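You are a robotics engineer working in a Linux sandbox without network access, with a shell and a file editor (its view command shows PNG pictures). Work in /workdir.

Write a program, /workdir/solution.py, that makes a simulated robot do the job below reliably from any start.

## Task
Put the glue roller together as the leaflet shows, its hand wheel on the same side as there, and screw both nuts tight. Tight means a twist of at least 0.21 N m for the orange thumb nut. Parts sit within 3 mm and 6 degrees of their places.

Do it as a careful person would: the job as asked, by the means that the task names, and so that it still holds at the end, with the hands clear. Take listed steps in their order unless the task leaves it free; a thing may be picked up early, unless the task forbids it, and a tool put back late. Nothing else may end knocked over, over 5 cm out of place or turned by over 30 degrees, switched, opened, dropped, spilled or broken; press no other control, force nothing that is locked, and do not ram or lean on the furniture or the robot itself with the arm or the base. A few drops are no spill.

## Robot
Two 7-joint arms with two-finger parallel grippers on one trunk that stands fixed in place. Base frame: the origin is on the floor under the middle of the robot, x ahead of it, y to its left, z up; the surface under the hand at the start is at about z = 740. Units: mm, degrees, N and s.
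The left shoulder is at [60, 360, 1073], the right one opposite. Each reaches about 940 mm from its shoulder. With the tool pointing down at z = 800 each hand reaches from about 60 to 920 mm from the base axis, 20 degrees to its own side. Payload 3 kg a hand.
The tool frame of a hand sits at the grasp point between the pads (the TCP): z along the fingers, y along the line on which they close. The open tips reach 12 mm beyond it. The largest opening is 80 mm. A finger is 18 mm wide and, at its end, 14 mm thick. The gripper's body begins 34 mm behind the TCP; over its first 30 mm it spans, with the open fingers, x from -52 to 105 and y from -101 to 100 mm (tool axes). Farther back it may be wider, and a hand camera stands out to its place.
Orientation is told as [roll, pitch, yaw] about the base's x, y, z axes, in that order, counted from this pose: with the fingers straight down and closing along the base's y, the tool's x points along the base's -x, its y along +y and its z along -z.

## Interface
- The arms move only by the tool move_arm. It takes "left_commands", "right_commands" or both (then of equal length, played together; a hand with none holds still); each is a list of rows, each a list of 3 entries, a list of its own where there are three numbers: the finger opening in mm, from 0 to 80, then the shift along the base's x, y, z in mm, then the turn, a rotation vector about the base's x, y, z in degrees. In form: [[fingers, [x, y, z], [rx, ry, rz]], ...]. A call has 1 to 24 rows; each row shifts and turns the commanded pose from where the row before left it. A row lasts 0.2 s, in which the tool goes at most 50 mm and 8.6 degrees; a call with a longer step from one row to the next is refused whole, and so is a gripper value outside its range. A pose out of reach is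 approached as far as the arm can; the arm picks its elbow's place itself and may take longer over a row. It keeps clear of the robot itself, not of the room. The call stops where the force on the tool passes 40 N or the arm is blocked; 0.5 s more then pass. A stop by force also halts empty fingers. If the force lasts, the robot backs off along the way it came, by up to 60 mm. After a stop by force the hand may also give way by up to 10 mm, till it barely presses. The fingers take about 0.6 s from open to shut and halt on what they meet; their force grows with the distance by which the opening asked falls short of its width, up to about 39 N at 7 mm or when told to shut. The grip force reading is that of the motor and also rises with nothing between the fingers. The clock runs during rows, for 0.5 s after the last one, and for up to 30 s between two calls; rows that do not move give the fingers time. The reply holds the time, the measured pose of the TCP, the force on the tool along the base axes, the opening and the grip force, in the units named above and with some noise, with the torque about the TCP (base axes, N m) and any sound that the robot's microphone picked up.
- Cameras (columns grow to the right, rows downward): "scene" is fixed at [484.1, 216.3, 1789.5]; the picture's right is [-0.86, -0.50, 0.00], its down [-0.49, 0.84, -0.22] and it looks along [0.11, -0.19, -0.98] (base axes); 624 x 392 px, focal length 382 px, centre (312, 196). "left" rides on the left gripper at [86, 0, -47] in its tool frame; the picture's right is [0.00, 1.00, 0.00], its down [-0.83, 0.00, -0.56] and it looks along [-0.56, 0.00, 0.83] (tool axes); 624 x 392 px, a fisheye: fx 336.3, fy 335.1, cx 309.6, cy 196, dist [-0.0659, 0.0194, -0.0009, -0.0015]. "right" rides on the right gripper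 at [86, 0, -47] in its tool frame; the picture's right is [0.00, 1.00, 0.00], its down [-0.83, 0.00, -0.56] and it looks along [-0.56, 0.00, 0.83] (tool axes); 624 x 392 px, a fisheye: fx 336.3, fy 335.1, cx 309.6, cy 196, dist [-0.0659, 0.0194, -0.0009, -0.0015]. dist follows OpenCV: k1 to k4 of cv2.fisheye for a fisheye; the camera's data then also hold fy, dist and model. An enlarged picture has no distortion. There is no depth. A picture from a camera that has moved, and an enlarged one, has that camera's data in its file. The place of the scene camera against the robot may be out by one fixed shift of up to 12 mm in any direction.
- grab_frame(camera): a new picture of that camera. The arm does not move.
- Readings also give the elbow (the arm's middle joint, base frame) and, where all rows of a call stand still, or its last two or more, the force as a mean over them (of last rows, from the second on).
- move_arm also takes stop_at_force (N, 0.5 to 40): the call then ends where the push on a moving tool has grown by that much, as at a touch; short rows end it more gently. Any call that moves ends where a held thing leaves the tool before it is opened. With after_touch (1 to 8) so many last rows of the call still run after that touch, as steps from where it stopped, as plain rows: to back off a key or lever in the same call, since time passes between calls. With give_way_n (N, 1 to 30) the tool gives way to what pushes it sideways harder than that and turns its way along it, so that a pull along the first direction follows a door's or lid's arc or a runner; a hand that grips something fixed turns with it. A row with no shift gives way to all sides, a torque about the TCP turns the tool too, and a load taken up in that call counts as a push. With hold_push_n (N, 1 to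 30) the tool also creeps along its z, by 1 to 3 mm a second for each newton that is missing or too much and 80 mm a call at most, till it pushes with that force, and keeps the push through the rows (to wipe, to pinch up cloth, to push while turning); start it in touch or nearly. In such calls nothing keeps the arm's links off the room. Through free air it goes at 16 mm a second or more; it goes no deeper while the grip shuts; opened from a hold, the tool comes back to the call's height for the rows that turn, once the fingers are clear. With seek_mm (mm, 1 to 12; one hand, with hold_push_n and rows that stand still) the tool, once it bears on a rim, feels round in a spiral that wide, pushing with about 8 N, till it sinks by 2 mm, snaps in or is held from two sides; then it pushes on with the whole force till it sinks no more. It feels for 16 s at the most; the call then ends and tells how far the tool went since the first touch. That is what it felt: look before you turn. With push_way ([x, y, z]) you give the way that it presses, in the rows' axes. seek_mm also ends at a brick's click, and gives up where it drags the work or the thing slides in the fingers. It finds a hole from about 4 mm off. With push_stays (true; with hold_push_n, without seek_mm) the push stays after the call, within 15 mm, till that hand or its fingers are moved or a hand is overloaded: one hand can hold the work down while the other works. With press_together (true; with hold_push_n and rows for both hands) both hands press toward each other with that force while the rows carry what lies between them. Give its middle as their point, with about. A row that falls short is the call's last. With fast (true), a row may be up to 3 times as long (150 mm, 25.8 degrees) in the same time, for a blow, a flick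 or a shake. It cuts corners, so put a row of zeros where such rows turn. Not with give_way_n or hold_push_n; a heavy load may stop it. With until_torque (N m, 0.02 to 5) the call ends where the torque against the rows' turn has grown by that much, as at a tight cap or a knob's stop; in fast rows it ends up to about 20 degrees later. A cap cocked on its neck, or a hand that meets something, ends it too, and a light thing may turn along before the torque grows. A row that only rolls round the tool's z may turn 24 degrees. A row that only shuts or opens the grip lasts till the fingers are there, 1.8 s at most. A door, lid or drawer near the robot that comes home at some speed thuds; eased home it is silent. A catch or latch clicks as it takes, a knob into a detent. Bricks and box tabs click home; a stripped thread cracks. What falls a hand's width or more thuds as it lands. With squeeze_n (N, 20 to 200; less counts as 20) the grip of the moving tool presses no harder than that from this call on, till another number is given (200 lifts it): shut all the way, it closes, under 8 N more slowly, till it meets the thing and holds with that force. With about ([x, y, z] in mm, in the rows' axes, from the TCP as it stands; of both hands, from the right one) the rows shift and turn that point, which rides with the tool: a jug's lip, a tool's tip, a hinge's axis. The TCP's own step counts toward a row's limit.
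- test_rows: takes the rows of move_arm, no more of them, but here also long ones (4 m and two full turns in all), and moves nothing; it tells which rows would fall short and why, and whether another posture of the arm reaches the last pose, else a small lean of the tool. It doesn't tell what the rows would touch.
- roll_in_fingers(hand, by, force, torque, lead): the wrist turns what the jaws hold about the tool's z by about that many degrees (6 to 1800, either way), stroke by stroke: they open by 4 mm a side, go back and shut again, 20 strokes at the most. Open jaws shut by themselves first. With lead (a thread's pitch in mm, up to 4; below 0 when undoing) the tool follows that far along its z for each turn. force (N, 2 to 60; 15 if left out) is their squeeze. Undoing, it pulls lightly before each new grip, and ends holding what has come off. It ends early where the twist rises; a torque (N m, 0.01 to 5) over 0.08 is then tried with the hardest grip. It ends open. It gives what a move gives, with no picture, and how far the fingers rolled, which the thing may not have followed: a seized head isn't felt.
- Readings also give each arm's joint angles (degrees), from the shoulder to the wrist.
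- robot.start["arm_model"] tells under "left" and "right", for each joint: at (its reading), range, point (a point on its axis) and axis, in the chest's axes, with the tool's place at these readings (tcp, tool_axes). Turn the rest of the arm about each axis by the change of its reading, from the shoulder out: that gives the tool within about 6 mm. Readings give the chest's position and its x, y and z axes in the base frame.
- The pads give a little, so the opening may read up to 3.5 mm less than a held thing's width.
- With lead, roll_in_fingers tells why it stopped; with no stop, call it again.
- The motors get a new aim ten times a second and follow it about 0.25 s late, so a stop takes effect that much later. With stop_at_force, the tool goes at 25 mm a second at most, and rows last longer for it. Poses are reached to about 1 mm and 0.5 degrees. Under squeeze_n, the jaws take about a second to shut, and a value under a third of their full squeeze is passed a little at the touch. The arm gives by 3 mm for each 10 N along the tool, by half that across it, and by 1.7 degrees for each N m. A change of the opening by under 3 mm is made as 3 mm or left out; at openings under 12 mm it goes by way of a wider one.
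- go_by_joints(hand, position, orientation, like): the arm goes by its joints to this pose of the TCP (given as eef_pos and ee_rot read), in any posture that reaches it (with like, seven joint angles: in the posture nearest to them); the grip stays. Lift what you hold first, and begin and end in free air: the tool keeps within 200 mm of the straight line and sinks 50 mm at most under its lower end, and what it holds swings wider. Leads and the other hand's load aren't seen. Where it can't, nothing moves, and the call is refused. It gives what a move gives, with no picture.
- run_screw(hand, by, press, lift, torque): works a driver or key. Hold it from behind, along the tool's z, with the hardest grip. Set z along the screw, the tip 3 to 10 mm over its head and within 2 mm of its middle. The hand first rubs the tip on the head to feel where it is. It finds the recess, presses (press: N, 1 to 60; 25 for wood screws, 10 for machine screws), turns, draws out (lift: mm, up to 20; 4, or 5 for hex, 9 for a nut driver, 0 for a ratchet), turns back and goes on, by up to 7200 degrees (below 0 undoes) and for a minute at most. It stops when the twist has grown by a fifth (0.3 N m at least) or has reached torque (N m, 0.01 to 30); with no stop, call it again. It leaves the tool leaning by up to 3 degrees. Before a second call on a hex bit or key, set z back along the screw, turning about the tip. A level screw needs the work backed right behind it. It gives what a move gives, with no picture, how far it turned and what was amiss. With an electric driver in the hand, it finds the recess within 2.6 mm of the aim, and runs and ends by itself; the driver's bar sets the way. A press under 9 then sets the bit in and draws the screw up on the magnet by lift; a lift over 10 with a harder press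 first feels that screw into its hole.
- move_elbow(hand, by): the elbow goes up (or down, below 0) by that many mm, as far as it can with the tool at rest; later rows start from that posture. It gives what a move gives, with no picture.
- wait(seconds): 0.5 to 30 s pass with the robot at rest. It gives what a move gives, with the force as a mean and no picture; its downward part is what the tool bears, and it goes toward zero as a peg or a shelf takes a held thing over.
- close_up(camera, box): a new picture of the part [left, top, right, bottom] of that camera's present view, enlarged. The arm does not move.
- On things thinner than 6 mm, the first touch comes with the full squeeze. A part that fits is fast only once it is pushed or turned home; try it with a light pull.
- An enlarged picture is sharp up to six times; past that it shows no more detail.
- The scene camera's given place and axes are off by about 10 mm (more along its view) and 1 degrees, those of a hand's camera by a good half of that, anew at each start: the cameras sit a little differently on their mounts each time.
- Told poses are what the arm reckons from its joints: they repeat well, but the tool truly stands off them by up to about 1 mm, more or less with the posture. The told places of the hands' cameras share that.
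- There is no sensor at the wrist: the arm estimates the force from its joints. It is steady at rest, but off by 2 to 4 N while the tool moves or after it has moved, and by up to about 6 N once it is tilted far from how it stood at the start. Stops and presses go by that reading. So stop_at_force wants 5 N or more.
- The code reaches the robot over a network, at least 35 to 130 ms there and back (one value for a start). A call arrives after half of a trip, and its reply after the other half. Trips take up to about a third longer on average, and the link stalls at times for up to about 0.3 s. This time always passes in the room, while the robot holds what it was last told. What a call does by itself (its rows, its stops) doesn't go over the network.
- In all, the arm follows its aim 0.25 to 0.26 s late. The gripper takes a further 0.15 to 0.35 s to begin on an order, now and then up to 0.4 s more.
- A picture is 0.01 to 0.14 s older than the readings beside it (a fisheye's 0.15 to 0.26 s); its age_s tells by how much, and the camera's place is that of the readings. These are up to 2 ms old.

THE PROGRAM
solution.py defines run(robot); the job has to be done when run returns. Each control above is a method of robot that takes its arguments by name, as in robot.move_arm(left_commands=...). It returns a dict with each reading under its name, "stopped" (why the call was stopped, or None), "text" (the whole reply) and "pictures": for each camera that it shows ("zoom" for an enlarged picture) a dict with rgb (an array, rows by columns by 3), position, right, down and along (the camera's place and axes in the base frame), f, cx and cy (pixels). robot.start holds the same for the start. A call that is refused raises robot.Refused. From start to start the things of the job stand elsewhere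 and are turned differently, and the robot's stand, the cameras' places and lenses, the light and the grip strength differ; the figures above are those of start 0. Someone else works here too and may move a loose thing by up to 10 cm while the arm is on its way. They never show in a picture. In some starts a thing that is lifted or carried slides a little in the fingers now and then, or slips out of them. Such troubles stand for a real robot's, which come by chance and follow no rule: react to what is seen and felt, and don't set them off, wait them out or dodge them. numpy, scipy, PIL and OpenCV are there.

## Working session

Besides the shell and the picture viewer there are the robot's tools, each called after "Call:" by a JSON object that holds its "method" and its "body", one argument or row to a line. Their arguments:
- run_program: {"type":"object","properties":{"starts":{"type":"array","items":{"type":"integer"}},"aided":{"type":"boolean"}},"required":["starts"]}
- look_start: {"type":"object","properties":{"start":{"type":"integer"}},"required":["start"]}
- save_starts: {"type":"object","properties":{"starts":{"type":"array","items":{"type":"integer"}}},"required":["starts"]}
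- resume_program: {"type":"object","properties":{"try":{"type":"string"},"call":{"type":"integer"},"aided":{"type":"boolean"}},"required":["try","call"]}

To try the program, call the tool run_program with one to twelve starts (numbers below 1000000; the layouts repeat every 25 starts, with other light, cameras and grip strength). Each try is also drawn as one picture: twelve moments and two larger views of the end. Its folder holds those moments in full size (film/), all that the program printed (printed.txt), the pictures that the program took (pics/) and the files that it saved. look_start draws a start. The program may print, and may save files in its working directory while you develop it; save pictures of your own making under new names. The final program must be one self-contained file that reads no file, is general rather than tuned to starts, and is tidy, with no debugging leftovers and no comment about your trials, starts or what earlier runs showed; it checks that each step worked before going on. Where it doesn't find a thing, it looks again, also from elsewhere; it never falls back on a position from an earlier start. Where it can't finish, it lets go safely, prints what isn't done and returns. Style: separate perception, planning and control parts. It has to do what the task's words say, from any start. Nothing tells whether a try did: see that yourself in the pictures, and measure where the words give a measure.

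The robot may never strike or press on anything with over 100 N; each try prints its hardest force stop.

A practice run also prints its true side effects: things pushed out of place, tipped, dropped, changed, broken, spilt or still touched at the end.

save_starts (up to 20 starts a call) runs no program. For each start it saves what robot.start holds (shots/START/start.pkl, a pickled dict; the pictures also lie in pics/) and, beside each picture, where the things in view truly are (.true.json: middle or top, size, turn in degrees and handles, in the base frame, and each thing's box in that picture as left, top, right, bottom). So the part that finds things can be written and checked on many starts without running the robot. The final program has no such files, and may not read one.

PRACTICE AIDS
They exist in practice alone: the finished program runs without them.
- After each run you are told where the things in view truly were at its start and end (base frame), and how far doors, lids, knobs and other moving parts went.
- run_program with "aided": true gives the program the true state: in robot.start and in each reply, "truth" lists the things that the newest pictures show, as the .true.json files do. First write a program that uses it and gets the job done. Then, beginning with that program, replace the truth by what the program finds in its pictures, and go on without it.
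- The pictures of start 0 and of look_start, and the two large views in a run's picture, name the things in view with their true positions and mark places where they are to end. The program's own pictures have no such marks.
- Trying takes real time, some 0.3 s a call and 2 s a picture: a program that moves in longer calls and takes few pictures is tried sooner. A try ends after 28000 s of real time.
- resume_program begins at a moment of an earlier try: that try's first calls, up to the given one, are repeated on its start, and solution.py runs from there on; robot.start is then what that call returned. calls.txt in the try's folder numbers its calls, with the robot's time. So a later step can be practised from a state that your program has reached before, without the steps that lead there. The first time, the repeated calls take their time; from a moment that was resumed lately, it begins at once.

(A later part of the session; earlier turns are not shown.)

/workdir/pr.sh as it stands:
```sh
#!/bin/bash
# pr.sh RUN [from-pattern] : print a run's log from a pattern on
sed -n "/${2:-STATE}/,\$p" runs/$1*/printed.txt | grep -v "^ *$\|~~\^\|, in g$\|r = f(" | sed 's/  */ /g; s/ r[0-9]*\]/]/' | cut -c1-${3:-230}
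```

```bash
cd /workdir; python3 summ.py 022
```

```text
022_start0 calls 864 real 930 step8 | drag ; drag ; drag ; drag ; 248:STOPPED move_arm stopped in row 4 (left hand): the held thing left the tool; the commanded pose is now the mea ; 248:!the glue trough did not come up. ; 298:stuck glue trough 2.6/6.9 ; 438:lineup6(nylon bearing) ; 459:down(nylon bearing) ; 568:lineup5(blue cap) ; 589:down(blue cap) ; 674:!the bridge bar could not be lined up. ; 675:down(bridge bar) ; 720:!the frame is not where it was. ; 721:down(bridge bar) ; 766:!the frame is not where it was. ; 767:down(bridge bar) ; 811:!the frame is not where it was. ; 812:down(bridge bar) ; 830:!no free way leads there. ; 852:!the frame is not where it was. ; 864:!the frame is not where it was. ; 864:!no free way leads there. ; 864:!no free way leads there. ; 864:!no free way leads there. ; !!raise Setback("too many tries") ; !!<run_path>.Setback: too many tries ; 864:!no free way leads there. ; left 5 | low frame p164:0.35,p173:0.24,p182:0.14
022_start1 calls 740 real 823 step9 | drag ; drag ; drag ; 367:stuck nylon bearing 54.8/59.3 ; 382:stuck nylon bearing 39.1/58.7 ; 394:stuck nylon bearing 38.6/59.6 ; 405:stuck nylon bearing 32.9/59.1 ; 405:!the nylon bearing sticks on its way in. ; 408:down(nylon bearing) ; 620:!the frame is not where it was. ; 621:down(bridge bar) ; 664:!the frame is not where it was. ; 664:down(bridge bar) ; 703:!no free way leads there. ; 703:down(bridge bar) ; 704:STOPPED move_arm stopped in row 4 (right hand): the held thing left the tool; the commanded pose is now the me ; 704:!the right arm was stopped on its way: stopped in row 4 (right hand): the held thing left the tool; the commanded pose is now the measured one. ; 727:!the frame is not where it was. ; 740:!the frame is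 not where it was. ; 740:!no free way leads there. ; 740:!no free way leads there. ; 740:!no free way leads there. ; 740:!no free way leads there. ; !!raise Setback("too many tries") ; !!<run_path>.Setback: too many tries ; 740:!no free way leads there. ; left 4 | low frame p83:0.50,p140:0.49,p141:0.40,p150:0.16
022_start2 calls 1186 real 1238 step3 | drag ; 269:STOPPED move_arm stopped in row 6 (right hand): the held thing left the tool; the commanded pose is now the me ; 269:!the right arm was stopped on its way: stopped in row 6 (right hand): the held thing left the tool; the commanded pose is now the measured one. ; 435:!the nylon bearing is nowhere to be seen. ; 509:!the nylon bearing is nowhere to be seen. ; 591:!the nylon bearing is nowhere to be seen. ; 682:!the nylon bearing is nowhere to be seen. ; 759:!the nylon bearing is nowhere to be seen. ; 836:!the nylon bearing is nowhere to be seen. ; 913:!the nylon bearing is nowhere to be seen. ; 1002:!the nylon bearing is nowhere to be seen. ; 1106:!the nylon bearing is nowhere to be seen. ; 1184:!the nylon bearing is nowhere to be seen. ; !!raise Setback("too many tries") ; !!<run_path>.Setback: too many tries ; left 10 | low glue trough p73:0.50 steel roller p100:0.46,p100:0.46,p103:0.53
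022_start3 calls 701 real 872 step13 | drag ; drag ; drag ; drag ; drag ; left 0 | low steel roller p102:0.52
022_start4 calls 569 real 682 dragged | 154:TEXT left hand out of reach, approached as far as the arm can: row 18 (row 18: joint 1 at its end (1 is at the ; 154:!the left arm was stopped on its way: out of reach. ; 155:down(glue trough) ; 199:TEXT left hand out of reach, approached as far as the arm can: row 14 (row 14: joint 1 at its end (1 is at the ; 199:!the left arm was stopped on its way: out of reach. ; 200:down(glue trough) ; 244:TEXT left hand out of reach, approached as far as the arm can: row 14 (row 14: joint 1 at its end (1 is at the ; 244:!the left arm was stopped on its way: out of reach. ; 245:down(glue trough) ; 288:TEXT left hand out of reach, approached as far as the arm can: row 14 (row 14: joint 1 at its end (1 is at the ; 288:!the left arm was stopped on its way: out of reach. ; 289:down(glue trough) ; 334:TEXT left hand out of reach, approached as far as the arm can: row 14 (row 14: joint 1 at its end (1 is at the ; 334:!the left arm was stopped on its way: out of reach. ; 335:down(glue trough) ; 379:TEXT left hand out of reach, approached as far as the arm can: row 14 (row 14: joint 1 at its end (1 is at the ; 379:!the left arm was stopped on its way: out of reach. ; 380:down(glue trough) ; 424:TEXT left hand out of reach, approached as far as the arm can: row 14 (row 14: joint 1 at its end (1 is at the ; 424:!the left arm was stopped on its way: out of reach. ; 425:down(glue trough) ; 470:TEXT left hand out of reach, approached as far as the arm can: row 14 (row 14: joint 1 at its end (1 is at the ; 470:!the left arm was stopped on its way: out of reach. ; 471:down(glue trough) ; 514:TEXT left hand out of reach, approached as far as the arm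 can: row 14 (row 14: joint 1 at its end (1 is at the ; 514:!the left arm was stopped on its way: out of reach. ; 515:down(glue trough) ; 558:TEXT left hand out of reach, approached as far as the arm can: row 14 (row 14: joint 1 at its end (1 is at the ; 558:!the left arm was stopped on its way: out of reach. ; !!raise Setback("too many tries") ; !!<run_path>.Setback: too many tries ; 559:down(glue trough) ; left 14 | low 
022_start5 calls 1390 real 1503 step4 | drag ; 539:!the nylon bearing is nowhere to be seen. ; 646:!the nylon bearing is nowhere to be seen. ; 724:!the nylon bearing is nowhere to be seen. ; 824:!the nylon bearing is nowhere to be seen. ; 901:!the nylon bearing is nowhere to be seen. ; 1004:!the nylon bearing is nowhere to be seen. ; 1084:!the nylon bearing is nowhere to be seen. ; 1184:!the nylon bearing is nowhere to be seen. ; 1288:!the nylon bearing is nowhere to be seen. ; 1388:!the nylon bearing is nowhere to be seen. ; !!raise Setback("too many tries") ; !!<run_path>.Setback: too many tries ; left 9 | low 
```

```bash
cd /workdir; ./pr.sh 022_start0 "STATE step8" 170 | sed 's/tint [0-9.]* //' | head -48
```

```text
[636 1141s] STATE step8
[636 1141s] take bridge bar [ 673. -253.4 752. ] right w18 tcp[ 0. 0. 12.5] lean 0 open 36 cost 2.1+0.7
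[641 1155s] best bridge bar p[147] 0.78 seen 1.00 [ 673.2 -254.4 752.4] [ -0.3 0.3 -154.9] n1 moved [0.2 1. 0.4] [-0.3 0.3 -0.1]
[645 1161s] take -> gap 16.6 F[-0.8 0.2 1.5] M[0.1 0.2 0.1] tcp[ 0.5 -0.1 12.9]
[649 1165s] best bridge bar p[148] 0.67 seen 0.90 [ 672.4 -253.6 791.7] [ -0.2 0.1 -155.1] n1 moved [ 0.4 -0.6 0. ] [-0.1 -0. -0.3]
[649 1165s] pick_up -> gap 16.6 F[ 0.1 -0.1 0.2] M[0.2 0.2 0.1] tcp[ 0. 0.5 12.9] [ -0. -0. -89.7] x[-0.9 -0.4 -0. ]
[652 1170s] best bridge bar p[149] 0.75 seen 0.86 [696.4 -0.5 898.4] [ -0.8 0. 121.3] n1 moved [-0.2 -0.6 -0.6] [-0.6 -0. -0.6]
[652 1170s] best frame p[149] 0.67 seen 0.41 [657.9 60.9 739.7] [ -0. -0.1 121.8] n1 moved [-0. -0.5 -0.3] [-0. -0.1 0.2]
[652 1170s] misfit -> [ -0.3 0. -24. ] [-0.3 0.8 0.5]
[656 1174s] best bridge bar p[150] 0.73 seen 0.89 [696.8 0. 874.2] [ -0.2 -0.5 121.9] n1 moved [-0.1 -0.7 -0.6] [-0.4 -0. -0.4]
[656 1174s] best frame p[150] 0.66 seen 0.36 [658.1 60.9 739.6] [ -0. -0.1 121.7] n1 moved [-0.1 -0.2 -0.4] [-0. -0.1 -0.1]
[656 1174s] misfit -> [-0.6 -0.6 0.2] [-0.4 -0. -0.2]
[659 1177s] best bridge bar p[151] 0.75 seen 0.91 [696.5 -0.3 898.6] [ -0.5 -0. 121.9] n1 moved [-0.2 -0.5 -0.4] [-0.3 -0. -0.5]
[659 1177s] best frame p[151] 0.64 seen 0.41 [658.1 61. 739.5] [ -0. -0.1 121.8] n1 moved [ 0.1 -0. -0.5] [-0. -0.1 0. ]
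[659 1177s] misfit -> [ -0.4 -0.3 -24.1] [-0.2 0.5 -0.1]
[663 1181s] best bridge bar p[152] 0.72 seen 0.93 [697.1 -0. 873.7] [ -0.7 0.1 121.8] n1 moved [-0.2 -1.3 -1. ] [-0.7 0.1 -0.1]
[663 1181s] best frame p[152] 0.67 seen 0.36 [658.1 61.1 739.3] [ -0. -0.1 121.7] n1 moved [ 0.1 -0.1 -0.7] [-0. -0.1 -0. ]
[663 1181s] misfit -> [-1. -0.5 0.8] [-0.2 0.6 -0. ]
[666 1184s] best bridge bar p[153] 0.75 seen 0.91 [696. -0.7 899.6] [ 0.4 -0.1 121.6] n1 moved [0.1 0.7 0.5] [ 0.3 -0. -0.3]
[666 1184s] best frame p[153] 0.65 seen 0.42 [657.9 61.3 738.9] [ -0.1 -0.1 121.8] n1 moved [ 0.2 0.1 -1.1] [-0.1 -0.1 0. ]
[666 1184s] misfit -> [ 0.3 -0.2 -24.5] [ 0.3 -0.4 0.2]
[670 1188s] best bridge bar p[154] 0.73 seen 0.92 [697.1 -0.2 874.9] [ -0.5 0. 121.8] n1 moved [-0.1 -0.7 -0.6] [-0.4 0.1 -0.1]
[670 1188s] best frame p[154] 0.65 seen 0.37 [658.3 61.7 738.6] [ -0. -0.1 121.7] n1 moved [ 0.1 -0.6 -1.4] [-0. -0.1 -0.1]
[670 1188s] misfit -> [-0.4 -0.6 0.4] [-0.1 0.5 -0.1]
[674 1191s] best bridge bar p[155] 0.73 seen 0.92 [696.1 -0.9 874.6] [ -0. 0. 121.8] n1 moved [-0. 0. -0.] [-0. 0.1 -0.1]
[674 1191s] best frame p[155] 0.64 seen 0.34 [658.2 62.4 738.6] [ -0. -0.2 121.7] n1 moved [ 0.7 -0.3 -1.4] [-0. -0.2 0. ]
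[674 1191s] misfit -> [0.8 0.3 1.6] [ 0.2 0.1 -0.1]
Setback: the bridge bar could not be lined up.
[675 1193s] put_down bridge bar
[681 1208s] lower -> 15.0 left -2.5 F[-0.3 1.1 1.2]
[683 1211s] put_down -> [ 746.4 -159.6 806.4]
[687 1222s] search frame p[156] 0.68 seen 0.68 [657. 60.5 740.2] [ 0. -0.1 121.6] 
[690 1229s] search frame p[157] 0.66 seen 0.52 [657.1 60.4 740.6] [ 0. -0.1 121.7] 
[693 1234s] search frame p[158] 0.71 seen 0.56 [657. 60.3 740.2] [ 0.1 -0. 121.7] 
[693 1234s] fit frame p[156, 157, 158] 0.68 seen 0.59 [657. 60.4 740.1] [ 0. -0.1 121.7] moved [0. 0. 0.1] [ 0. -0.1 0. ]
[693 1234s] calibrated [ 1.2 -0.6 1.2] [-0. 0.1 0.4] sd [0.4 0.2 0.2] [0. 0.1 0.1]
[693 1234s] patches 
[697 1245s] patches grey 745,-160 a739
[703 1254s] search bridge bar p[160, 161] 0.76 seen 1.00 [ 746.9 -159.7 752.3] [ 0.3 -0. 30.1] 
[703 1254s] take bridge bar [ 746.9 -159.7 752. ] right w18 tcp[ 0. 0. 11.] lean 0 open 36 cost 1.7+1.1
[709 1272s] best bridge bar p[162] 0.89 seen 1.00 [ 747.2 -159.8 751.9] [-0.1 -0. 30.1] n1 moved [ 0.2 -0.2 -0.1] [-0.1 -0. 0. ]
[713 1278s] take -> gap 16.6 F[-0.9 0.4 1. ] M[0.2 0.1 0.2] tcp[-0.6 0.7 10.9]
[717 1282s] best bridge bar p[163] 0.82 seen 0.81 [ 747.4 -160.5 791.8] [-0.2 0.3 29.9] n1 moved [-0.6 -0.4 0.1] [-0.2 -0. -0.1]
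[717 1282s] pick_up -> gap 16.6 F[-1.4 0.5 -0.4] M[ 0.1 -0.2 0.1] tcp[-0. 1.1 10.9] [ 0.1 0.1 -89.9] x[ 0.9 0.5 -0. ]
[720 1287s] best bridge bar p[164] 0.67 seen 0.84 [697.9 -4.2 899.8] [ -0.4 -0.3 121.2] n1 moved [-0.1 -0.7 -0.6] [-0.5 -0. -0.3]
[720 1287s] best frame p[164] 0.35 seen 0.42 [656.5 64.3 739.9] [ 0. 0.1 121.3] n1 moved [ 3.8 -1.7 -0.1] [ 0. 0.1 -0.4]
Setback: the frame is not where it was.
[721 1289s] put_down bridge bar
```

```bash
cd /workdir && ./pr.sh 022_start1 "STATE step9" 170 | sed 's/tint [0-9.]* //' | head -24; ./pr.sh 022_start1 "STATE step3" 170 | sed 's/tint [0-9.]* //' | sed -n 1,24p
```

```text
[592 974s] STATE step9
[592 974s] take bridge bar [ 840.1 -375.4 751.7] right w18 tcp[ 0. 20.9 10.6] lean 8 open 36 cost 2.1+1.1
[597 985s] best bridge bar p[136] 0.72 seen 1.00 [ 839.3 -375.3 752. ] [ 14.1 -5.3 110.3] n1 moved [0.4 0.7 0.1] [ 0. -0.4 -0.3]
[601 990s] take -> gap 17.1 F[ 0.5 -3.1 2.2] M[0.4 0.1 0. ] tcp[-0.2 20.7 10.9]
[605 994s] best bridge bar p[137] 0.75 seen 0.82 [ 839.4 -375.7 792.1] [ 13.7 -5.3 110.1] n1 moved [-0.2 0.2 0.3] [-0.4 0. 0.2]
[605 994s] pick_up -> gap 17.1 F[-0.1 -1.7 0.3] M[ 0.3 0.1 -0.2] tcp[ 0. 20.5 10.7] [-15.4 -15.4 -89.2] x[-0.3 0.9 0.1]
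[608 1000s] best bridge bar p[138] 0.64 seen 0.83 [589.1 -36.5 898.8] [ 0. -0.2 -178.4] n1 moved [ 0. -0.1 -0.1] [-0.1 -0. 0.2]
[608 1000s] best frame p[138] 0.67 seen 0.29 [662.7 -33. 737.9] [ -0. 0. -178.5] n1 moved [-1.2 -1.3 -2.1] [-0. 0. -0.1]
[608 1000s] misfit -> [ -0.9 1.4 -19.5] [ 0.1 -0.2 -0.2]
[612 1004s] best bridge bar p[139] 0.70 seen 0.82 [588.2 -36. 879.8] [ 0.1 -0.2 -178.4] n1 moved [0. 0.2 0.1] [ 0. -0. 0.2]
[612 1004s] best frame p[139] 0.59 seen 0.27 [663.5 -32.9 738.6] [ 0. 0.1 -178.6] n1 moved [-0.9 -0.1 -1.4] [ 0. 0.1 -0.1]
[612 1004s] misfit -> [-0.3 1.4 2.4] [ 0.1 -0.3 -0.3]
[616 1006s] best bridge bar p[140] 0.63 seen 0.82 [588. -35.2 883. ] [ -0.2 0.5 -178.4] n1 moved [ 0.1 -0.2 -0. ] [-0. -0. 0.2]
[616 1006s] best frame p[140] 0.49 seen 0.27 [664. -33.6 740.3] [ 0. -0.1 -177.4] n1 moved [-0.5 0.8 0.4] [ 0. -0.1 1.2]
[616 1006s] misfit -> [-0.6 -1.8 6. ] [-0.2 0.6 0.9]
[620 1010s] best bridge bar p[141] 0.64 seen 0.83 [587.3 -38.7 890.1] [ 0.1 -0.2 -177.9] n1 moved [ 0.1 -0. -0. ] [ 0. -0. 0.1]
[620 1010s] best frame p[141] 0.40 seen 0.28 [667.4 -32.1 739.8] [ 0. 0. -177.3] n1 moved [-3.8 -1.5 -0.2] [0. 0. 0.1]
Setback: the frame is not where it was.
[621 1011s] put_down bridge bar
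[627 1025s] lower -> 15.0 left 0.2 F[-0.3 -1.5 2.4]
[629 1029s] put_down -> [ 743.3 -318.6 805.5]
[632 1033s] search frame p[142] 0.61 seen 0.73 [661.6 -35.2 739.6] [ -0. 0.1 -178.5] 
[635 1040s] search frame p[143] 0.56 seen 0.38 [661.9 -35.6 740.2] [ 0.1 0. -178.4] 
[638 1044s] search frame p[144] 0.67 seen 0.66 [662.1 -35.5 740.1] [ 0.1 0.1 -178.5] 
[309 548s] STATE step3
[309 548s] take nylon bearing [ 787.7 -325.2 769.5] right w19 tcp[ 0. -6. 14.8] lean 0 open 37 cost 0.6+0.4
[316 568s] best nylon bearing p[85] 0.70 seen 1.00 [ 787.7 -325.2 769.9] [ -0.4 -0. -113.2] n1 moved [-0. -0. 0.4] [-0.4 -0. 0. ]
[320 573s] take -> gap 19.0 F[-1.4 -2.5 3.3] M[ 0.3 -0.1 -0.1] tcp[-0.2 -6.1 15.2]
[324 577s] best nylon bearing p[86] 0.69 seen 0.99 [ 787. -325. 809.1] [ 0.1 0.1 -113.2] n1 moved [-0.3 -0.6 0.3] [ 0.1 -0.2 -0.2]
[324 577s] pick_up -> gap 19.0 F[ 0.1 -3.5 0.3] M[ 0.6 0. -0.1] tcp[ 0.2 -5.6 14.9] [ -0.3 0.1 -89.8] x[-0.4 -0.9 -0. ]
[327 582s] best nylon bearing p[87] 0.75 seen 0.99 [733.7 -33.5 917.1] [ 0.5 -0.2 -178.3] n1 moved [ 0.1 0. -0.1] [ 0.1 -0.2 -0.1]
[327 582s] best frame p[87] 0.73 seen 0.70 [662. -35.2 739.5] [ -0. 0. -178.3] n1 moved [-0.9 -0.2 -0.5] [-0. 0. 0.3]
[327 582s] misfit -> [ 0.2 0.4 -40.1] [ 0.6 -0.2 -0. ]
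[331 586s] best nylon bearing p[88] 0.74 seen 0.98 [733.8 -33.3 876.6] [ 0.1 0. -178.2] n1 moved [0.1 0. 0. ] [ 0. -0.2 -0.1]
[331 586s] best frame p[88] 0.72 seen 0.55 [661.9 -35.3 739.6] [ 0.1 0.1 -178.3] n1 moved [ 0.1 0.1 -0.4] [ 0.1 0.1 -0. ]
[331 586s] misfit -> [-0.1 0.3 0.5] [ 0. -0. -0.1]
[331 586s] line_up -> nylon bearing lean 0 fall 1.7 open 29 cost 1.4 depth 61.8
[334 593s] lower -> 61.8 left 0.6 F[-0.7 -3.1 3.4]
[339 600s] best frame p[89] 0.72 seen 0.47 [661.7 -35.3 739.5] [ 0.1 0. -178.3] n1 moved [ 0.2 0. -0.5] [0.1 0. 0. ]
[339 600s] best nylon bearing p[89] 0.82 seen 0.75 [734.2 -34.9 815. ] [ 0.1 0.1 -178.6] n14 moved [-0.6 1.9 2. ] [-0. 0. -0.3]
[339 600s] inspect -> nylon bearing True
[339 600s] STATE step4
[339 600s] take nylon bearing [ 801.9 -151.4 766.4] right w19 tcp[ 0. 13.6 19.9] lean 0 open 37 cost 0.9+0.5
[344 610s] best nylon bearing p[90] 0.84 seen 1.00 [ 801.8 -151.5 766.4] [ 19.5 0.1 144.6] n1 moved [-0. 0.1 -0. ] [-0.4 0.1 -0.1]
[348 615s] take -> gap 19.0 F[ 0.4 -3.8 3.2] M[0.5 0. 0. ] tcp[ 0.5 13.7 20.1]
[352 619s] best nylon bearing p[91] 0.82 seen 0.93 [ 801.4 -151.6 807.2] [ 24.6 0. 144.6] n1 moved [0.2 0.5 0.4] [5.1 0.4 0. ]
[352 619s] pick_up -> gap 19.0 F[-0.8 -2.4 -0.4] M[ 0.3 -0.1 -0.2] tcp[ 0.2 14.9 18.5] [-19.3 -19.9 -88.6] x[-0.8 0.6 -0. ]
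[355 624s] best nylon bearing p[92] 0.82 seen 0.94 [590.6 -38.4 915.8] [ -0.2 0.1 -178.4] n1 moved [-0.2 -0. -0. ] [-0. 0.3 0. ]
```

```bash
cd /workdir && ls && wc -l src/*.py && cat src/00_geometry.py src/10_parts.py
```

```text
base.py
build.py
cmp.py
dev.py
dims.py
ed.py
ex1.py
ex2.py
ex3.py
ex4.py
ex5.py
ex_job.py
ex_nut.py
ex_survey.py
ex_t.py
hooks.py
lib.py
meas.py
offline.py
pics
pr.sh
py
quick.py
res.py
runs
sh.py
sheet.py
shots
solution.py
src
start0
summ.py
tab.py
tmp
why.py
   282 src/00_geometry.py
   251 src/10_parts.py
   467 src/20_perception.py
   218 src/30_planning.py
   207 src/32_grasps.py
   117 src/34_drag.py
    99 src/40_control.py
   289 src/50_survey.py
   185 src/60_handling.py
   126 src/70_job.py
  2241 total
"""Assemble the glue roller: find each part by fitting its shape to the hand cameras' pictures,
plan a grasp that suits both the pick and the fit, put the part in, and check it."""
import itertools
from dataclasses import dataclass, field
from functools import cached_property, lru_cache, partial

import cv2
import numpy as np
from numpy.lib.stride_tricks import sliding_window_view
from scipy.linalg import block_diag
from scipy.optimize import least_squares
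from scipy.spatial import ConvexHull
from scipy.spatial.transform import Rotation

# ======================================================================================
# Geometry: poses are 4 x 4 matrices, lengths are in mm and angles in degrees
# ======================================================================================
EX, EY, EZ = np.eye(3)


def pose(position=(0, 0, 0), rotation=None):
    result = np.eye(4)
    result[:3, 3] = position
    if rotation is not None:
        result[:3, :3] = rotation
    return result


def shift(x=0.0, y=0.0, z=0.0):
    return pose((x, y, z))


def turn(axis, angle=1.0):
    return pose(rotation=Rotation.from_rotvec(np.asarray(axis, float) * angle, degrees=True).as_matrix())


def turn_about(point, axis, angle=1.0):
    return pose(point) @ turn(axis, angle) @ pose(-np.asarray(point, float))


def inverse(transform):
    back = transform[:3, :3].T
    return pose(-back @ transform[:3, 3], back)


def apply(transform, points):
    return np.asarray(points, float) @ transform[:3, :3].T + transform[:3, 3]


def unit(vectors):
    vectors = np.asarray(vectors, float)
    return vectors / np.maximum(np.linalg.norm(vectors, axis=-1, keepdims=True), 1e-12)


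def rotation_vector(transform):
    return Rotation.from_matrix(transform[:3, :3]).as_rotvec(degrees=True)


def angle_between(a, b):
    return float(np.degrees(np.arccos(np.clip(unit(a) @ unit(b), -1, 1))))


def difference(a, b):
    """Distance and angle between two poses."""
    return (float(np.linalg.norm(a[:3, 3] - b[:3, 3])),
            float(np.linalg.norm(rotation_vector(inverse(a) @ b))))


def heading(transform):
    return float(np.degrees(np.arctan2(transform[1, 0], transform[0, 0])))


def wrap(angle, period=360.0):
    return (angle + period / 2) % period - period / 2


def nudge(steps):
    """Poses for shifts (mm) and turns (radians), six numbers each."""
    steps = np.asarray(steps, float)
    result = np.tile(np.eye(4), steps.shape[:-1] + (1, 1))
    result[..., :3, 3] = steps[..., :3]
    result[..., :3, :3] = Rotation.from_rotvec(steps[..., 3:]).as_matrix()
    return result


def align(a, b):
    """Smallest turn that takes direction a to direction b."""
    axis = np.cross(a, b)
    if np.linalg.norm(axis) < 1e-9:
        axis = np.cross(a, EX if abs(unit(a)[0]) < 0.9 else EY)
    return turn(unit(axis), angle_between(a, b))


def blend(a, b, share):
    """Pose on the straight way from a to b."""
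    result = turn(rotation_vector(b @ inverse(a)), share) @ a
    result[:3, 3] = a[:3, 3] + share * (b[:3, 3] - a[:3, 3])
    return result


def sphere_points(count):
    heights = 1 - (2 * np.arange(count) + 1) / count
    angles = np.arange(count) * np.pi * (3 - np.sqrt(5))
    return np.c_[np.sqrt(1 - heights ** 2)[:, None] * np.c_[np.cos(angles), np.sin(angles)], heights]


def arc(centre, radius, start, end, count):
    angles = np.radians(np.linspace(start, end, count))
    return [(centre[0] + radius * np.cos(a), centre[1] + radius * np.sin(a)) for a in angles]


def circle(centre, radius, count=32):
    return arc(centre, radius, 0, 360, count + 1)[:-1]


def rectangle(x0, x1, y0, y1, radius=0.0):
    if not radius:
        return [(x0, y0), (x1, y0), (x1, y1), (x0, y1)]
    corners = [(x0 + radius, y0 + radius), (x1 - radius, y0 + radius),
               (x1 - radius, y1 - radius), (x0 + radius, y1 - radius)]
    return [p for k, c in enumerate(corners) for p in arc(c, radius, 180 + 90 * k, 270 + 90 * k, 6)]


def grid(low, high, spacing):
    """Middles of cells of about that size that fill a rectangle."""
    size = np.asarray(high) - low
    counts = np.maximum(np.round(size / spacing), 1).astype(int)
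    return [low + (np.array(cell) + 0.5) * size / counts for cell in np.ndindex(*counts)]


ALONG_X = pose(rotation=np.array([EY, EZ, EX]).T)
DIRECTIONS = sphere_points(400)


class Solids:
    """A union of convex bodies, each given by the points that span it."""

    def __init__(self, bodies):
        self.bodies = [np.asarray(body, float) for body in bodies]
        planes = [np.unique(ConvexHull(body).equations.round(5), axis=0) for body in self.bodies]
        self.starts = np.cumsum([0] + [len(p) for p in planes[:-1]])
        self.planes = np.vstack(planes).astype(np.float32)
        self.corners = np.vstack(self.bodies)
        self.low, self.high = self.corners.min(0), self.corners.max(0)

    @cached_property
    def cloud(self):
        """Points along the bodies' edges."""
        lines = []
        for body in self.bodies:
            pairs = {tuple(sorted(pair)) for face in ConvexHull(body).simplices
                     for pair in itertools.combinations(face, 2)}
            lines += [np.linspace(body[a], body[b], int(np.linalg.norm(body[a] - body[b]) / 4) + 2)
                      for a, b in pairs]
        points = np.vstack([self.corners] + lines)
        return points[np.unique(np.floor(points / 2.5), axis=0, return_index=True)[1]]

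    def heights(self, points):
        return self.planes[:, :3] @ np.asarray(points, np.float32).T + self.planes[:, 3:]

    def distance(self, points):
        """Lower bound of each point's distance, negative inside."""
        return np.maximum.reduceat(self.heights(points), self.starts).min(0)

    def clearance(self, points, enough):
        """Least distance of the points, or `enough` if all are farther."""
        near = points[((points > self.low - enough) & (points < self.high + enough)).all(1)]
        return min(enough, float(self.distance(near).min())) if len(near) else enough

    def hides(self, points, eye, skin=0.25):
        """Whether the line from each point to the eye runs through a body."""
        near = self.heights(points) + skin
        rate = self.heights(eye[None]) + skin - near
        rate[np.abs(rate) < 1e-6] = 1e-6
        meet = -near / rate
        enter = np.maximum.reduceat(np.where(rate < 0, meet, 0), self.starts)
        leave = np.minimum.reduceat(np.where(rate > 0, meet, 1), self.starts)
        return (np.maximum(enter, 0) < np.minimum(leave, 1)).any(0)


class Shape:
    """A rigid thing: points on its edges for fitting it to pictures, and solids for what it fills."""

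    def __init__(self, spacing, bevel=0.0):
        self.spacing, self.bevel = spacing, bevel
        self._edges, self._bodies, self._outlines = [], [], {}

    def edge(self, a, b, face_a, face_b, place=np.eye(4), drawn=False):
        a, b = apply(place, a), apply(place, b)
        faces = unit([face_a, face_b]) @ place[:3, :3].T
        length = np.linalg.norm(b - a)
        count = max(1, round(round(length + 0.137) / self.spacing))
        creased = faces[0] @ faces[1] < np.cos(np.radians(28))
        traits = [creased or drawn, min(length / count / self.spacing, 1.0), self.bevel * creased]
        for share in (np.arange(count) + 0.5) / count:
            self._edges.append(np.r_[a + share * (b - a), (b - a) / length, faces.ravel(), traits])

    def body(self, points, place=np.eye(4)):
        self._bodies.append(apply(place, points))

    def block(self, outline, low, high, place=np.eye(4)):
        self.body([(x, y, z) for x, y in outline for z in (low, high)], place)

    def walls(self, outline, low, high, place=np.eye(4), rims=(True, True)):
        """Edges of a counter-clockwise outline that is drawn out from low to high."""
        outline = np.asarray(outline, float)
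        sides = np.roll(outline, -1, 0) - outline
        faces = np.c_[sides[:, 1], -sides[:, 0], np.zeros(len(sides))]
        for k, (corner, side) in enumerate(zip(outline, sides)):
            self.edge((*corner, low), (*corner, high), faces[k - 1], faces[k], place)
            for z, cap, wanted in zip((low, high), (-EZ, EZ), rims):
                if wanted:
                    self.edge((*corner, z), (*(corner + side), z), faces[k], cap, place)

    def rim(self, outline, z, face, place=np.eye(4)):
        """An outline that shows whenever the face that it lies in does."""
        for a, b in zip(outline, np.roll(outline, -1, 0)):
            self.edge((*a, z), (*b, z), face, face, place, drawn=True)

    def prism(self, outline, low, high, place=np.eye(4), rims=(True, True)):
        self.walls(outline, low, high, place, rims)
        self.block(outline, low, high, place)

    def lathe(self, profile, place=np.eye(4), count=32, rims=(True, True)):
        """A convex turned body from (radius, z) pairs with rising z."""
        profile = np.asarray(profile, float)
        slopes = [(0, -1)] + [(dz, -dr) for dr, dz in np.diff(profile, axis=0)] + [(0, 1)]
        wanted = [rims[0]] + [True] * (len(profile) - 2) + [rims[1]]

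        def at(pair, k):
            angle = 2 * np.pi * k / count
            return pair[0] * np.cos(angle), pair[0] * np.sin(angle), pair[1]

        for k in range(count):
            for i, ring in enumerate(profile):
                if wanted[i]:
                    self.edge(at(ring, k), at(ring, k + 1), at(slopes[i], k + 0.5),
                              at(slopes[i + 1], k + 0.5), place)
                if i:
                    self.edge(at(profile[i - 1], k), at(ring, k), at(slopes[i], k - 0.5),
                              at(slopes[i], k + 0.5), place)
        self.body([at(ring, k * count / 16) for ring in profile for k in range(16)], place)

    def finish(self):
        table = np.array(self._edges)
        self.points, self.tangents, self.face_a, self.face_b = np.split(table[:, :12], 4, axis=1)
        self.sharp, self.weights, self.bevels = table[:, 12] > 0, table[:, 13], table[:, 14:]
        self.solids = Solids(self._bodies)
        self.centre = (self.solids.low + self.solids.high) / 2
        self.radius = float(np.linalg.norm(self.solids.corners - self.centre, axis=1).max())
        spread = self.solids.low + (self.solids.high - self.solids.low) * (
            np.arange(2000)[:, None] * np.sqrt([2, 3, 5]) % 1)
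        self.inner = spread[self.solids.distance(spread) < -0.5][:30]
        return self

    def facing(self, eye):
        """Indices of the edge points that an eye at this place can see."""
        sight = eye - self.points
        front_a, front_b = (self.face_a * sight).sum(1) > 0, (self.face_b * sight).sum(1) > 0
        index = np.flatnonzero((front_a != front_b) | (self.sharp & front_a))
        return index[~self.solids.hides(self.points[index], eye)]

    def outline(self, direction, count=80):
        """Indices of evenly spread edge points that show from about this direction."""
        key = int(np.argmax(DIRECTIONS @ direction))
        if key not in self._outlines:
            index = self.facing(self.centre + 350 * DIRECTIONS[key])
            total = np.cumsum(self.weights[index])
            self._outlines[key] = index[np.searchsorted(total, (np.arange(count) + 0.5) * total[-1] / count)]
        return self._outlines[key]

    def seen_at(self, index, eye):
        """Where these edge points show, their rounding allowed for, and how exactly (0 to 1)."""
        points, bevels = self.points[index], self.bevels[index]
        face_a, face_b, sight = self.face_a[index], self.face_b[index], eye - self.points[index]
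        outline = ((face_a * sight).sum(1) * (face_b * sight).sum(1) < 0)[:, None]
        middle = unit(face_a + face_b)
        grazing = unit(np.cross(self.tangents[index], sight))
        grazing *= np.sign((grazing * middle).sum(1, keepdims=True))
        core = points - bevels * middle / np.maximum((middle * face_a).sum(1, keepdims=True), 0.5)
        return (core + bevels * np.where(outline, grazing, middle),
                np.where(outline, 1.0, 1 / (1 + 3 * bevels))[:, 0])


# ======================================================================================
# The kit: shapes, where they may be gripped, and the leaflet's steps
# ======================================================================================
TABLE_TOP = 740.0
BOARD_THICKNESS = 8.0
UPRIGHT_X, POST_Y, POST_TOP, STUD_TOP = 72.0, 20.5, 112.8, 128.0
FINGER_TIP = 12.3
FULL_OPENING = 80.0


def frame_shape():
    """Origin on the table under the rollers' middle; x points to the hand wheel, y away from the feed."""
    shape = Shape(3, 1.2)
    shape.prism(rectangle(-100, 100, -88, 52), 0, 10)
    for side in (-1, 1):
        low, high = side * UPRIGHT_X - 6, side * UPRIGHT_X + 6
        shape.bevel = 1.2
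        shape.walls([(-28.4, 10), (28.4, 10), (28.4, POST_TOP), (12.6, POST_TOP), (12.6, 34),
                     (-12.6, 34), (-12.6, POST_TOP), (-28.4, POST_TOP)], low, high, ALONG_X)
        for y0, y1, top in ((-28.4, 28.4, 34), (-28.4, -12.6, POST_TOP), (12.6, 28.4, POST_TOP)):
            shape.block(rectangle(y0, y1, 10, top), low, high, ALONG_X)
        shape.bevel = 0
        shape.lathe([(6, 10), (6, 65)], shift(side * 42, -58), 24)
        for x, y, foot, top in ((UPRIGHT_X, -POST_Y, POST_TOP, 120), (UPRIGHT_X, POST_Y, POST_TOP, STUD_TOP),
                                (42, -58, 65, 72.6)):
            shape.lathe([(3, foot), (3, top - 1.85), (1.87, top)], shift(side * x, y), 16)
        shape.bevel = 0.7
        for x, y, dx, dy in ((27.1, -32.5, 5.8, 1.4), (27.1, 32.5, 5.8, 1.4), (56.5, 0, 1.4, 11.9)):
            shape.prism(rectangle(side * x - dx, side * x + dx, y - dy, y + dy), 10, 12.8)
    return shape.finish()


def board_shape(cradles):
    shape = Shape(4, 1.0)
    shape.prism(rectangle(-125, 125, -130, 130), 0, BOARD_THICKNESS)
    shape.spacing, shape.bevel = 3, 0.5
    for x, (y, top) in itertools.product((-82, 62), cradles):
        shape.walls([(y - 14, 8), (y + 14, 8), (y + 14, top), (y + 11, top), (y, top - 11),
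                     (y - 11, top), (y - 14, top)], x - 5, x + 5, ALONG_X)
        for side in (-1, 1):
            shape.block([(y, 8), (y + 14 * side, 8), (y + 14 * side, top), (y + 11 * side, top),
                         (y, top - 11)], x - 5, x + 5, ALONG_X)
    return shape.finish()


def leaflet_shape():
    shape = Shape(6)
    panel = shift(z=5) @ turn(EX, 60)
    shape.prism(rectangle(-210, 210, 0, 300), -3, 0, panel)
    for y in (8.3, 95.9, 181, 269):
        shape.edge((-201.6, y, 0), (201.6, y, 0), EZ, EZ, panel, drawn=True)
    for x in np.arange(-2, 3) * 100.8:
        shape.edge((x, 8.3, 0), (x, 269, 0), EZ, EZ, panel, drawn=True)
    shape.block([(3, 0), (170, 0), (150, 260)], -208, 208, ALONG_X)
    return shape.finish()


def bearing_shape(height, groove_above, groove_below):
    shape = Shape(1.2, 0.2)
    half, radius = height / 2, 5.43
    below = arc((0, -half), radius, 180, 0, 11) if groove_below else []
    above = arc((0, half), radius, 0, -180, 11) if groove_above else []
    for low, high, width in ((-9.6, -6.6, 18), (6.6, 9.6, 18), (-6.6, 6.6, 12)):
        shape.walls([(-width, -half), *below, (width, -half), (width, half), *above, (-width, half)],
                    low, high, ALONG_X, rims=(width > 12, width > 12))
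        for outline in (rectangle(-width, -radius, -half, half), rectangle(radius, width, -half, half),
                        rectangle(-width, width, radius * groove_below - half, half - radius * groove_above)):
            shape.block(outline, low, high, ALONG_X)
    return shape.finish()


def bar_shape():
    shape = Shape(1.2, 0.2)
    shape.prism(rectangle(-9, 9, -30, 30, 2), -4, 4)
    for y, side in itertools.product((-POST_Y, POST_Y), (-1, 1)):
        shape.rim(circle((0, y), 3.65, 20), 4 * side, side * EZ)
    return shape.finish()


def nut_shape():
    shape = Shape(1.2)
    radii = np.tile([13.87, 14.39, 15, 14.39], 12)
    shape.walls(radii[:, None] * circle((0, 0), 1, 48), 6, 17)
    shape.block(circle((0, 0), 14.3, 12), 6, 17)
    shape.lathe([(8, 0), (8, 6)], rims=(True, False))
    shape.rim(circle((0, 0), 3.4, 20), 17, EZ)
    shape.rim(circle((0, 0), 3.4, 20), 0, -EZ)
    return shape.finish()


def feed_table_shape():
    shape = Shape(2, 0.4)
    shape.prism(rectangle(-56, 56, -26, 26, 3), 0, 8)
    shape.prism(rectangle(-33, -21, -24, 24), 8, 24)
    for x in (-42, 42):
        shape.rim(circle((x, 0), 3.6, 20), 8, EZ)
        shape.rim(circle((x, 0), 3.6, 20), 0, -EZ)
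    return shape.finish()


def trough_shape():
    shape = Shape(2.5, 1.0)
    shape.walls(rectangle(-53.8, 53.8, -28.75, 28.75, 4.2), 1, 29.7)
    shape.rim(rectangle(-51.3, 51.3, -26.3, 26.3, 3), 29.7, EZ)
    shape.block(rectangle(-52, 52, -27, 27, 3), 0, 2)
    for side in (-1, 1):
        shape.block([(-50, side * 28.75), (50, side * 28.75), (53, side * 26.3), (-53, side * 26.3)], 1, 29.7)
        shape.block([(side * 53.8, -25), (side * 53.8, 25), (side * 51.3, 28), (side * 51.3, -28)], 1, 29.7)
    return shape.finish()


def roller_shape(radius, hand_wheel):
    shape = Shape(2.5)
    shape.lathe([(radius, -45), (radius, 45)], ALONG_X, 48)
    for place, end in ((ALONG_X, 92 if hand_wheel else 86), (turn(EZ, 180) @ ALONG_X, 86)):
        shape.lathe([(8, 45), (8, 61)], place, 24)
        shape.lathe([(5, 61), (5, end)], place, 24)
    if hand_wheel:
        shape.lathe([(9, 92), (9, 100)], ALONG_X, 24)
        shape.bevel = 2.0
        shape.lathe([(25, 100), (25, 112)], ALONG_X, 48)
    return shape.finish()


@lru_cache(maxsize=None)
def hand_solids(inner, outer):
    """The hand in the tool frame, with the room that its fingers sweep between two openings."""
    def layers(*sections):
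        return [(x, y, z) for x0, x1, y0, y1, z in sections for x, y in rectangle(x0, x1, y0, y1)]

    inner, outer = inner / 2, outer / 2
    bodies = [layers((-18, 18, -98, 98, -34), (-20, 20, -103, 103, -44), (-28, 28, -100, 100, -105)),
              layers((-52, -28, -17, 17, -83), (-52, -28, -17, 17, -45)),
              [(x, y, z) for x, z in ((74, -62), (92, -47), (100, -47), (112, -68), (92, -84)) for y in (-17, 17)],
              [(x, y, z) for x, z in ((28, -88), (28, -100), (85, -78), (80, -67)) for y in (-6, 6)],
              [(x, y, z) for x, y in circle((0, 0), 50, 12) for z in (-105, -260)]]
    for side in (-1, 1):
        bodies += [layers((-9, 9, side * inner, side * (outer + 14.5), FINGER_TIP),
                          (-9, 9, side * inner, side * (outer + 14.5), -5)),
                   layers((-9, 9, side * (inner + 2), side * (outer + 14.5), -5),
                          (-11, 11, side * (inner + 2), side * (outer + 26.5), -23),
                          (-11, 11, side * (inner + 2), side * (outer + 26.5), -34))]
    return Solids(bodies)


@dataclass(eq=False)
class Grip:
    """A pair of faces for the pads: boxes between them, in the part's frame, and the ways to take them."""
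    axis: np.ndarray
    boxes: list
    bites: tuple
    offsets: tuple = (0,)
    angles: tuple = tuple(range(0, 360, 10))


@dataclass(eq=False)
class Kind:
    """A sort of thing. twins are the turns that leave it the same; its weight (N) acts at x = balance."""
    name: str
    shape: Shape
    colour: str = None
    twins: tuple = (np.eye(4),)
    grips: tuple = ()
    stands: bool = False
    rolls: bool = False
    berth: float = 0.0
    weight: float = 0.5
    balance: float = 0.0


@dataclass(eq=False)
class Step:
    """One part's seat in the frame, how far above it the part is lined up, and how far it may slide home."""
    kind: Kind
    seat: np.ndarray
    entry: float
    fall: float = 0.0


HALF_TURN = (np.eye(4), turn(EZ, 180))
BOX_TURNS = HALF_TURN + (turn(EX, 180), turn(EY, 180))


def bearing_kind(name, colour, height, groove_above, groove_below):
    half = height / 2
    flanges = [((x - 1.5, -18, -half), (x + 1.5, 18, half)) for x in (-8.1, 8.1)]
    grips = (Grip(EX, [((-9.6, -18, -half), (9.6, 18, half))], (7.5, 10.3, 14, 19), (0, -6, 6)),
             Grip(EY, flanges, (7.5, 10, 12, 14, 19), (0, -5, 5, -9, 9)))
    twins = BOX_TURNS if groove_above == groove_below else HALF_TURN
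    return Kind(name, bearing_shape(height, groove_above, groove_below), colour, twins, grips)


def roller_kind(name, colour, radius, hand_wheel, weight):
    grip = Grip(EY, [((-45, -radius, -5), (45, radius, 5))], (13.8,), (0, -10, 10, -16, 16, -24, 24),
                (0, -10, 10, -20, 20, -30, 30))
    twins = [turn(EX, angle) @ flip for angle in (0, -10, 10, -20, 20, -30, 30)
             for flip in HALF_TURN[:1 if hand_wheel else 2]]
    return Kind(name, roller_shape(radius, hand_wheel), colour, tuple(twins), (grip,), rolls=True,
                weight=weight, balance=8.0 * hand_wheel)


SIDES = (-UPRIGHT_X, UPRIGHT_X)
FRAME = Kind("frame", frame_shape(), "red", stands=True, grips=(
    *[Grip(EY, [((x - 6, -28.4, 88), (x + 6, 28.4, POST_TOP))], (22,), angles=(0, -10, 10, -20, 20)) for x in SIDES],
    *[Grip(EX, [((x - 6, y - 7.9, 88), (x + 6, y + 7.9, POST_TOP))], (17,), angles=(0, -15, 15, -30, 30))
      for x in SIDES for y in (-POST_Y, POST_Y)]))
LEAFLET = Kind("leaflet", leaflet_shape(), "grey", stands=True, berth=4.0)
BEARING_BOARD = Kind("bearing board", board_shape(()), twins=HALF_TURN, stands=True)
ROLLER_BOARD = Kind("roller board", board_shape(((2, 36), (90, 42))), stands=True)
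TROUGH = Kind("glue trough", trough_shape(), "gold", HALF_TURN, (
    Grip(EY, [((-50, -28.75, 1), (50, 28.75, 29.7))], (12, 16, 22), (0, -10, 10, -18, 18, -30, 30)),))
BRONZE = bearing_kind("bronze bearing", "gold", 18, True, False)
NYLON = bearing_kind("nylon bearing", "grey", 43, True, True)
CAP = bearing_kind("blue cap", "blue", 17.25, False, True)
STEEL = roller_kind("steel roller", "grey", 22, True, 6.0)
RUBBER = roller_kind("rubber roller", "green", 18, False, 2.0)
BAR = Kind("bridge bar", bar_shape(), "grey", BOX_TURNS, (
    Grip(EX, [((-9, -28, -4), (9, 28, 4))], (2.5, 3.8, 5.3, 6.3, 8, 11), (0, -8, 8, -16, 16)),
    Grip(EY, [((-7, -30, -4), (7, 30, 4))], (2.5, 3.8, 5.3, 6.3, 8, 11))))
NUT = Kind("thumb nut", nut_shape(), "orange", tuple(turn(EZ, angle) for angle in range(0, 360, 30)), (
    Grip(EY, [((-5, -14.5, 6), (5, 14.5, 17))], (11, 14)),))
FEED_TABLE = Kind("feed table", feed_table_shape(), "grey", grips=(
    Grip(EX, [((-33, -24, 8), (-21, 24, 24))], (12.5, 9), (0, -8, 8, -14, 14)),
    Grip(EY, [((-53, -26, 0), (53, 26, 8))], (6.3, 8, 12), (0, -12, 12, 24, -40))))

STEPS = [Step(TROUGH, shift(z=10), 7),
         *[Step(BRONZE, shift(x, 0, 43), 82, fall=46) for x in SIDES],
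         Step(STEEL, shift(z=52), 13),
         *[Step(NYLON, shift(x, 0, 73.5), 64, fall=5) for x in SIDES],
         Step(RUBBER, shift(z=95), 13),
         *[Step(CAP, shift(x, 0, 103.6), 21, fall=10) for x in SIDES],
         *[Step(BAR, shift(x, 0, POST_TOP + 4), 18, fall=2) for x in SIDES],
         *[Step(NUT, shift(x, POST_Y, POST_TOP + 8), 10) for x in SIDES],
         Step(FEED_TABLE, shift(0, -58, 65), 10.5, fall=2)]


@dataclass(eq=False)
class Thing:
    kind: Kind
    pose: np.ndarray
    step: Step = None

    @property
    def centre(self):
        return apply(self.pose, self.kind.shape.centre)

    @property
    def solids(self):
        return self.kind.shape.solids
```

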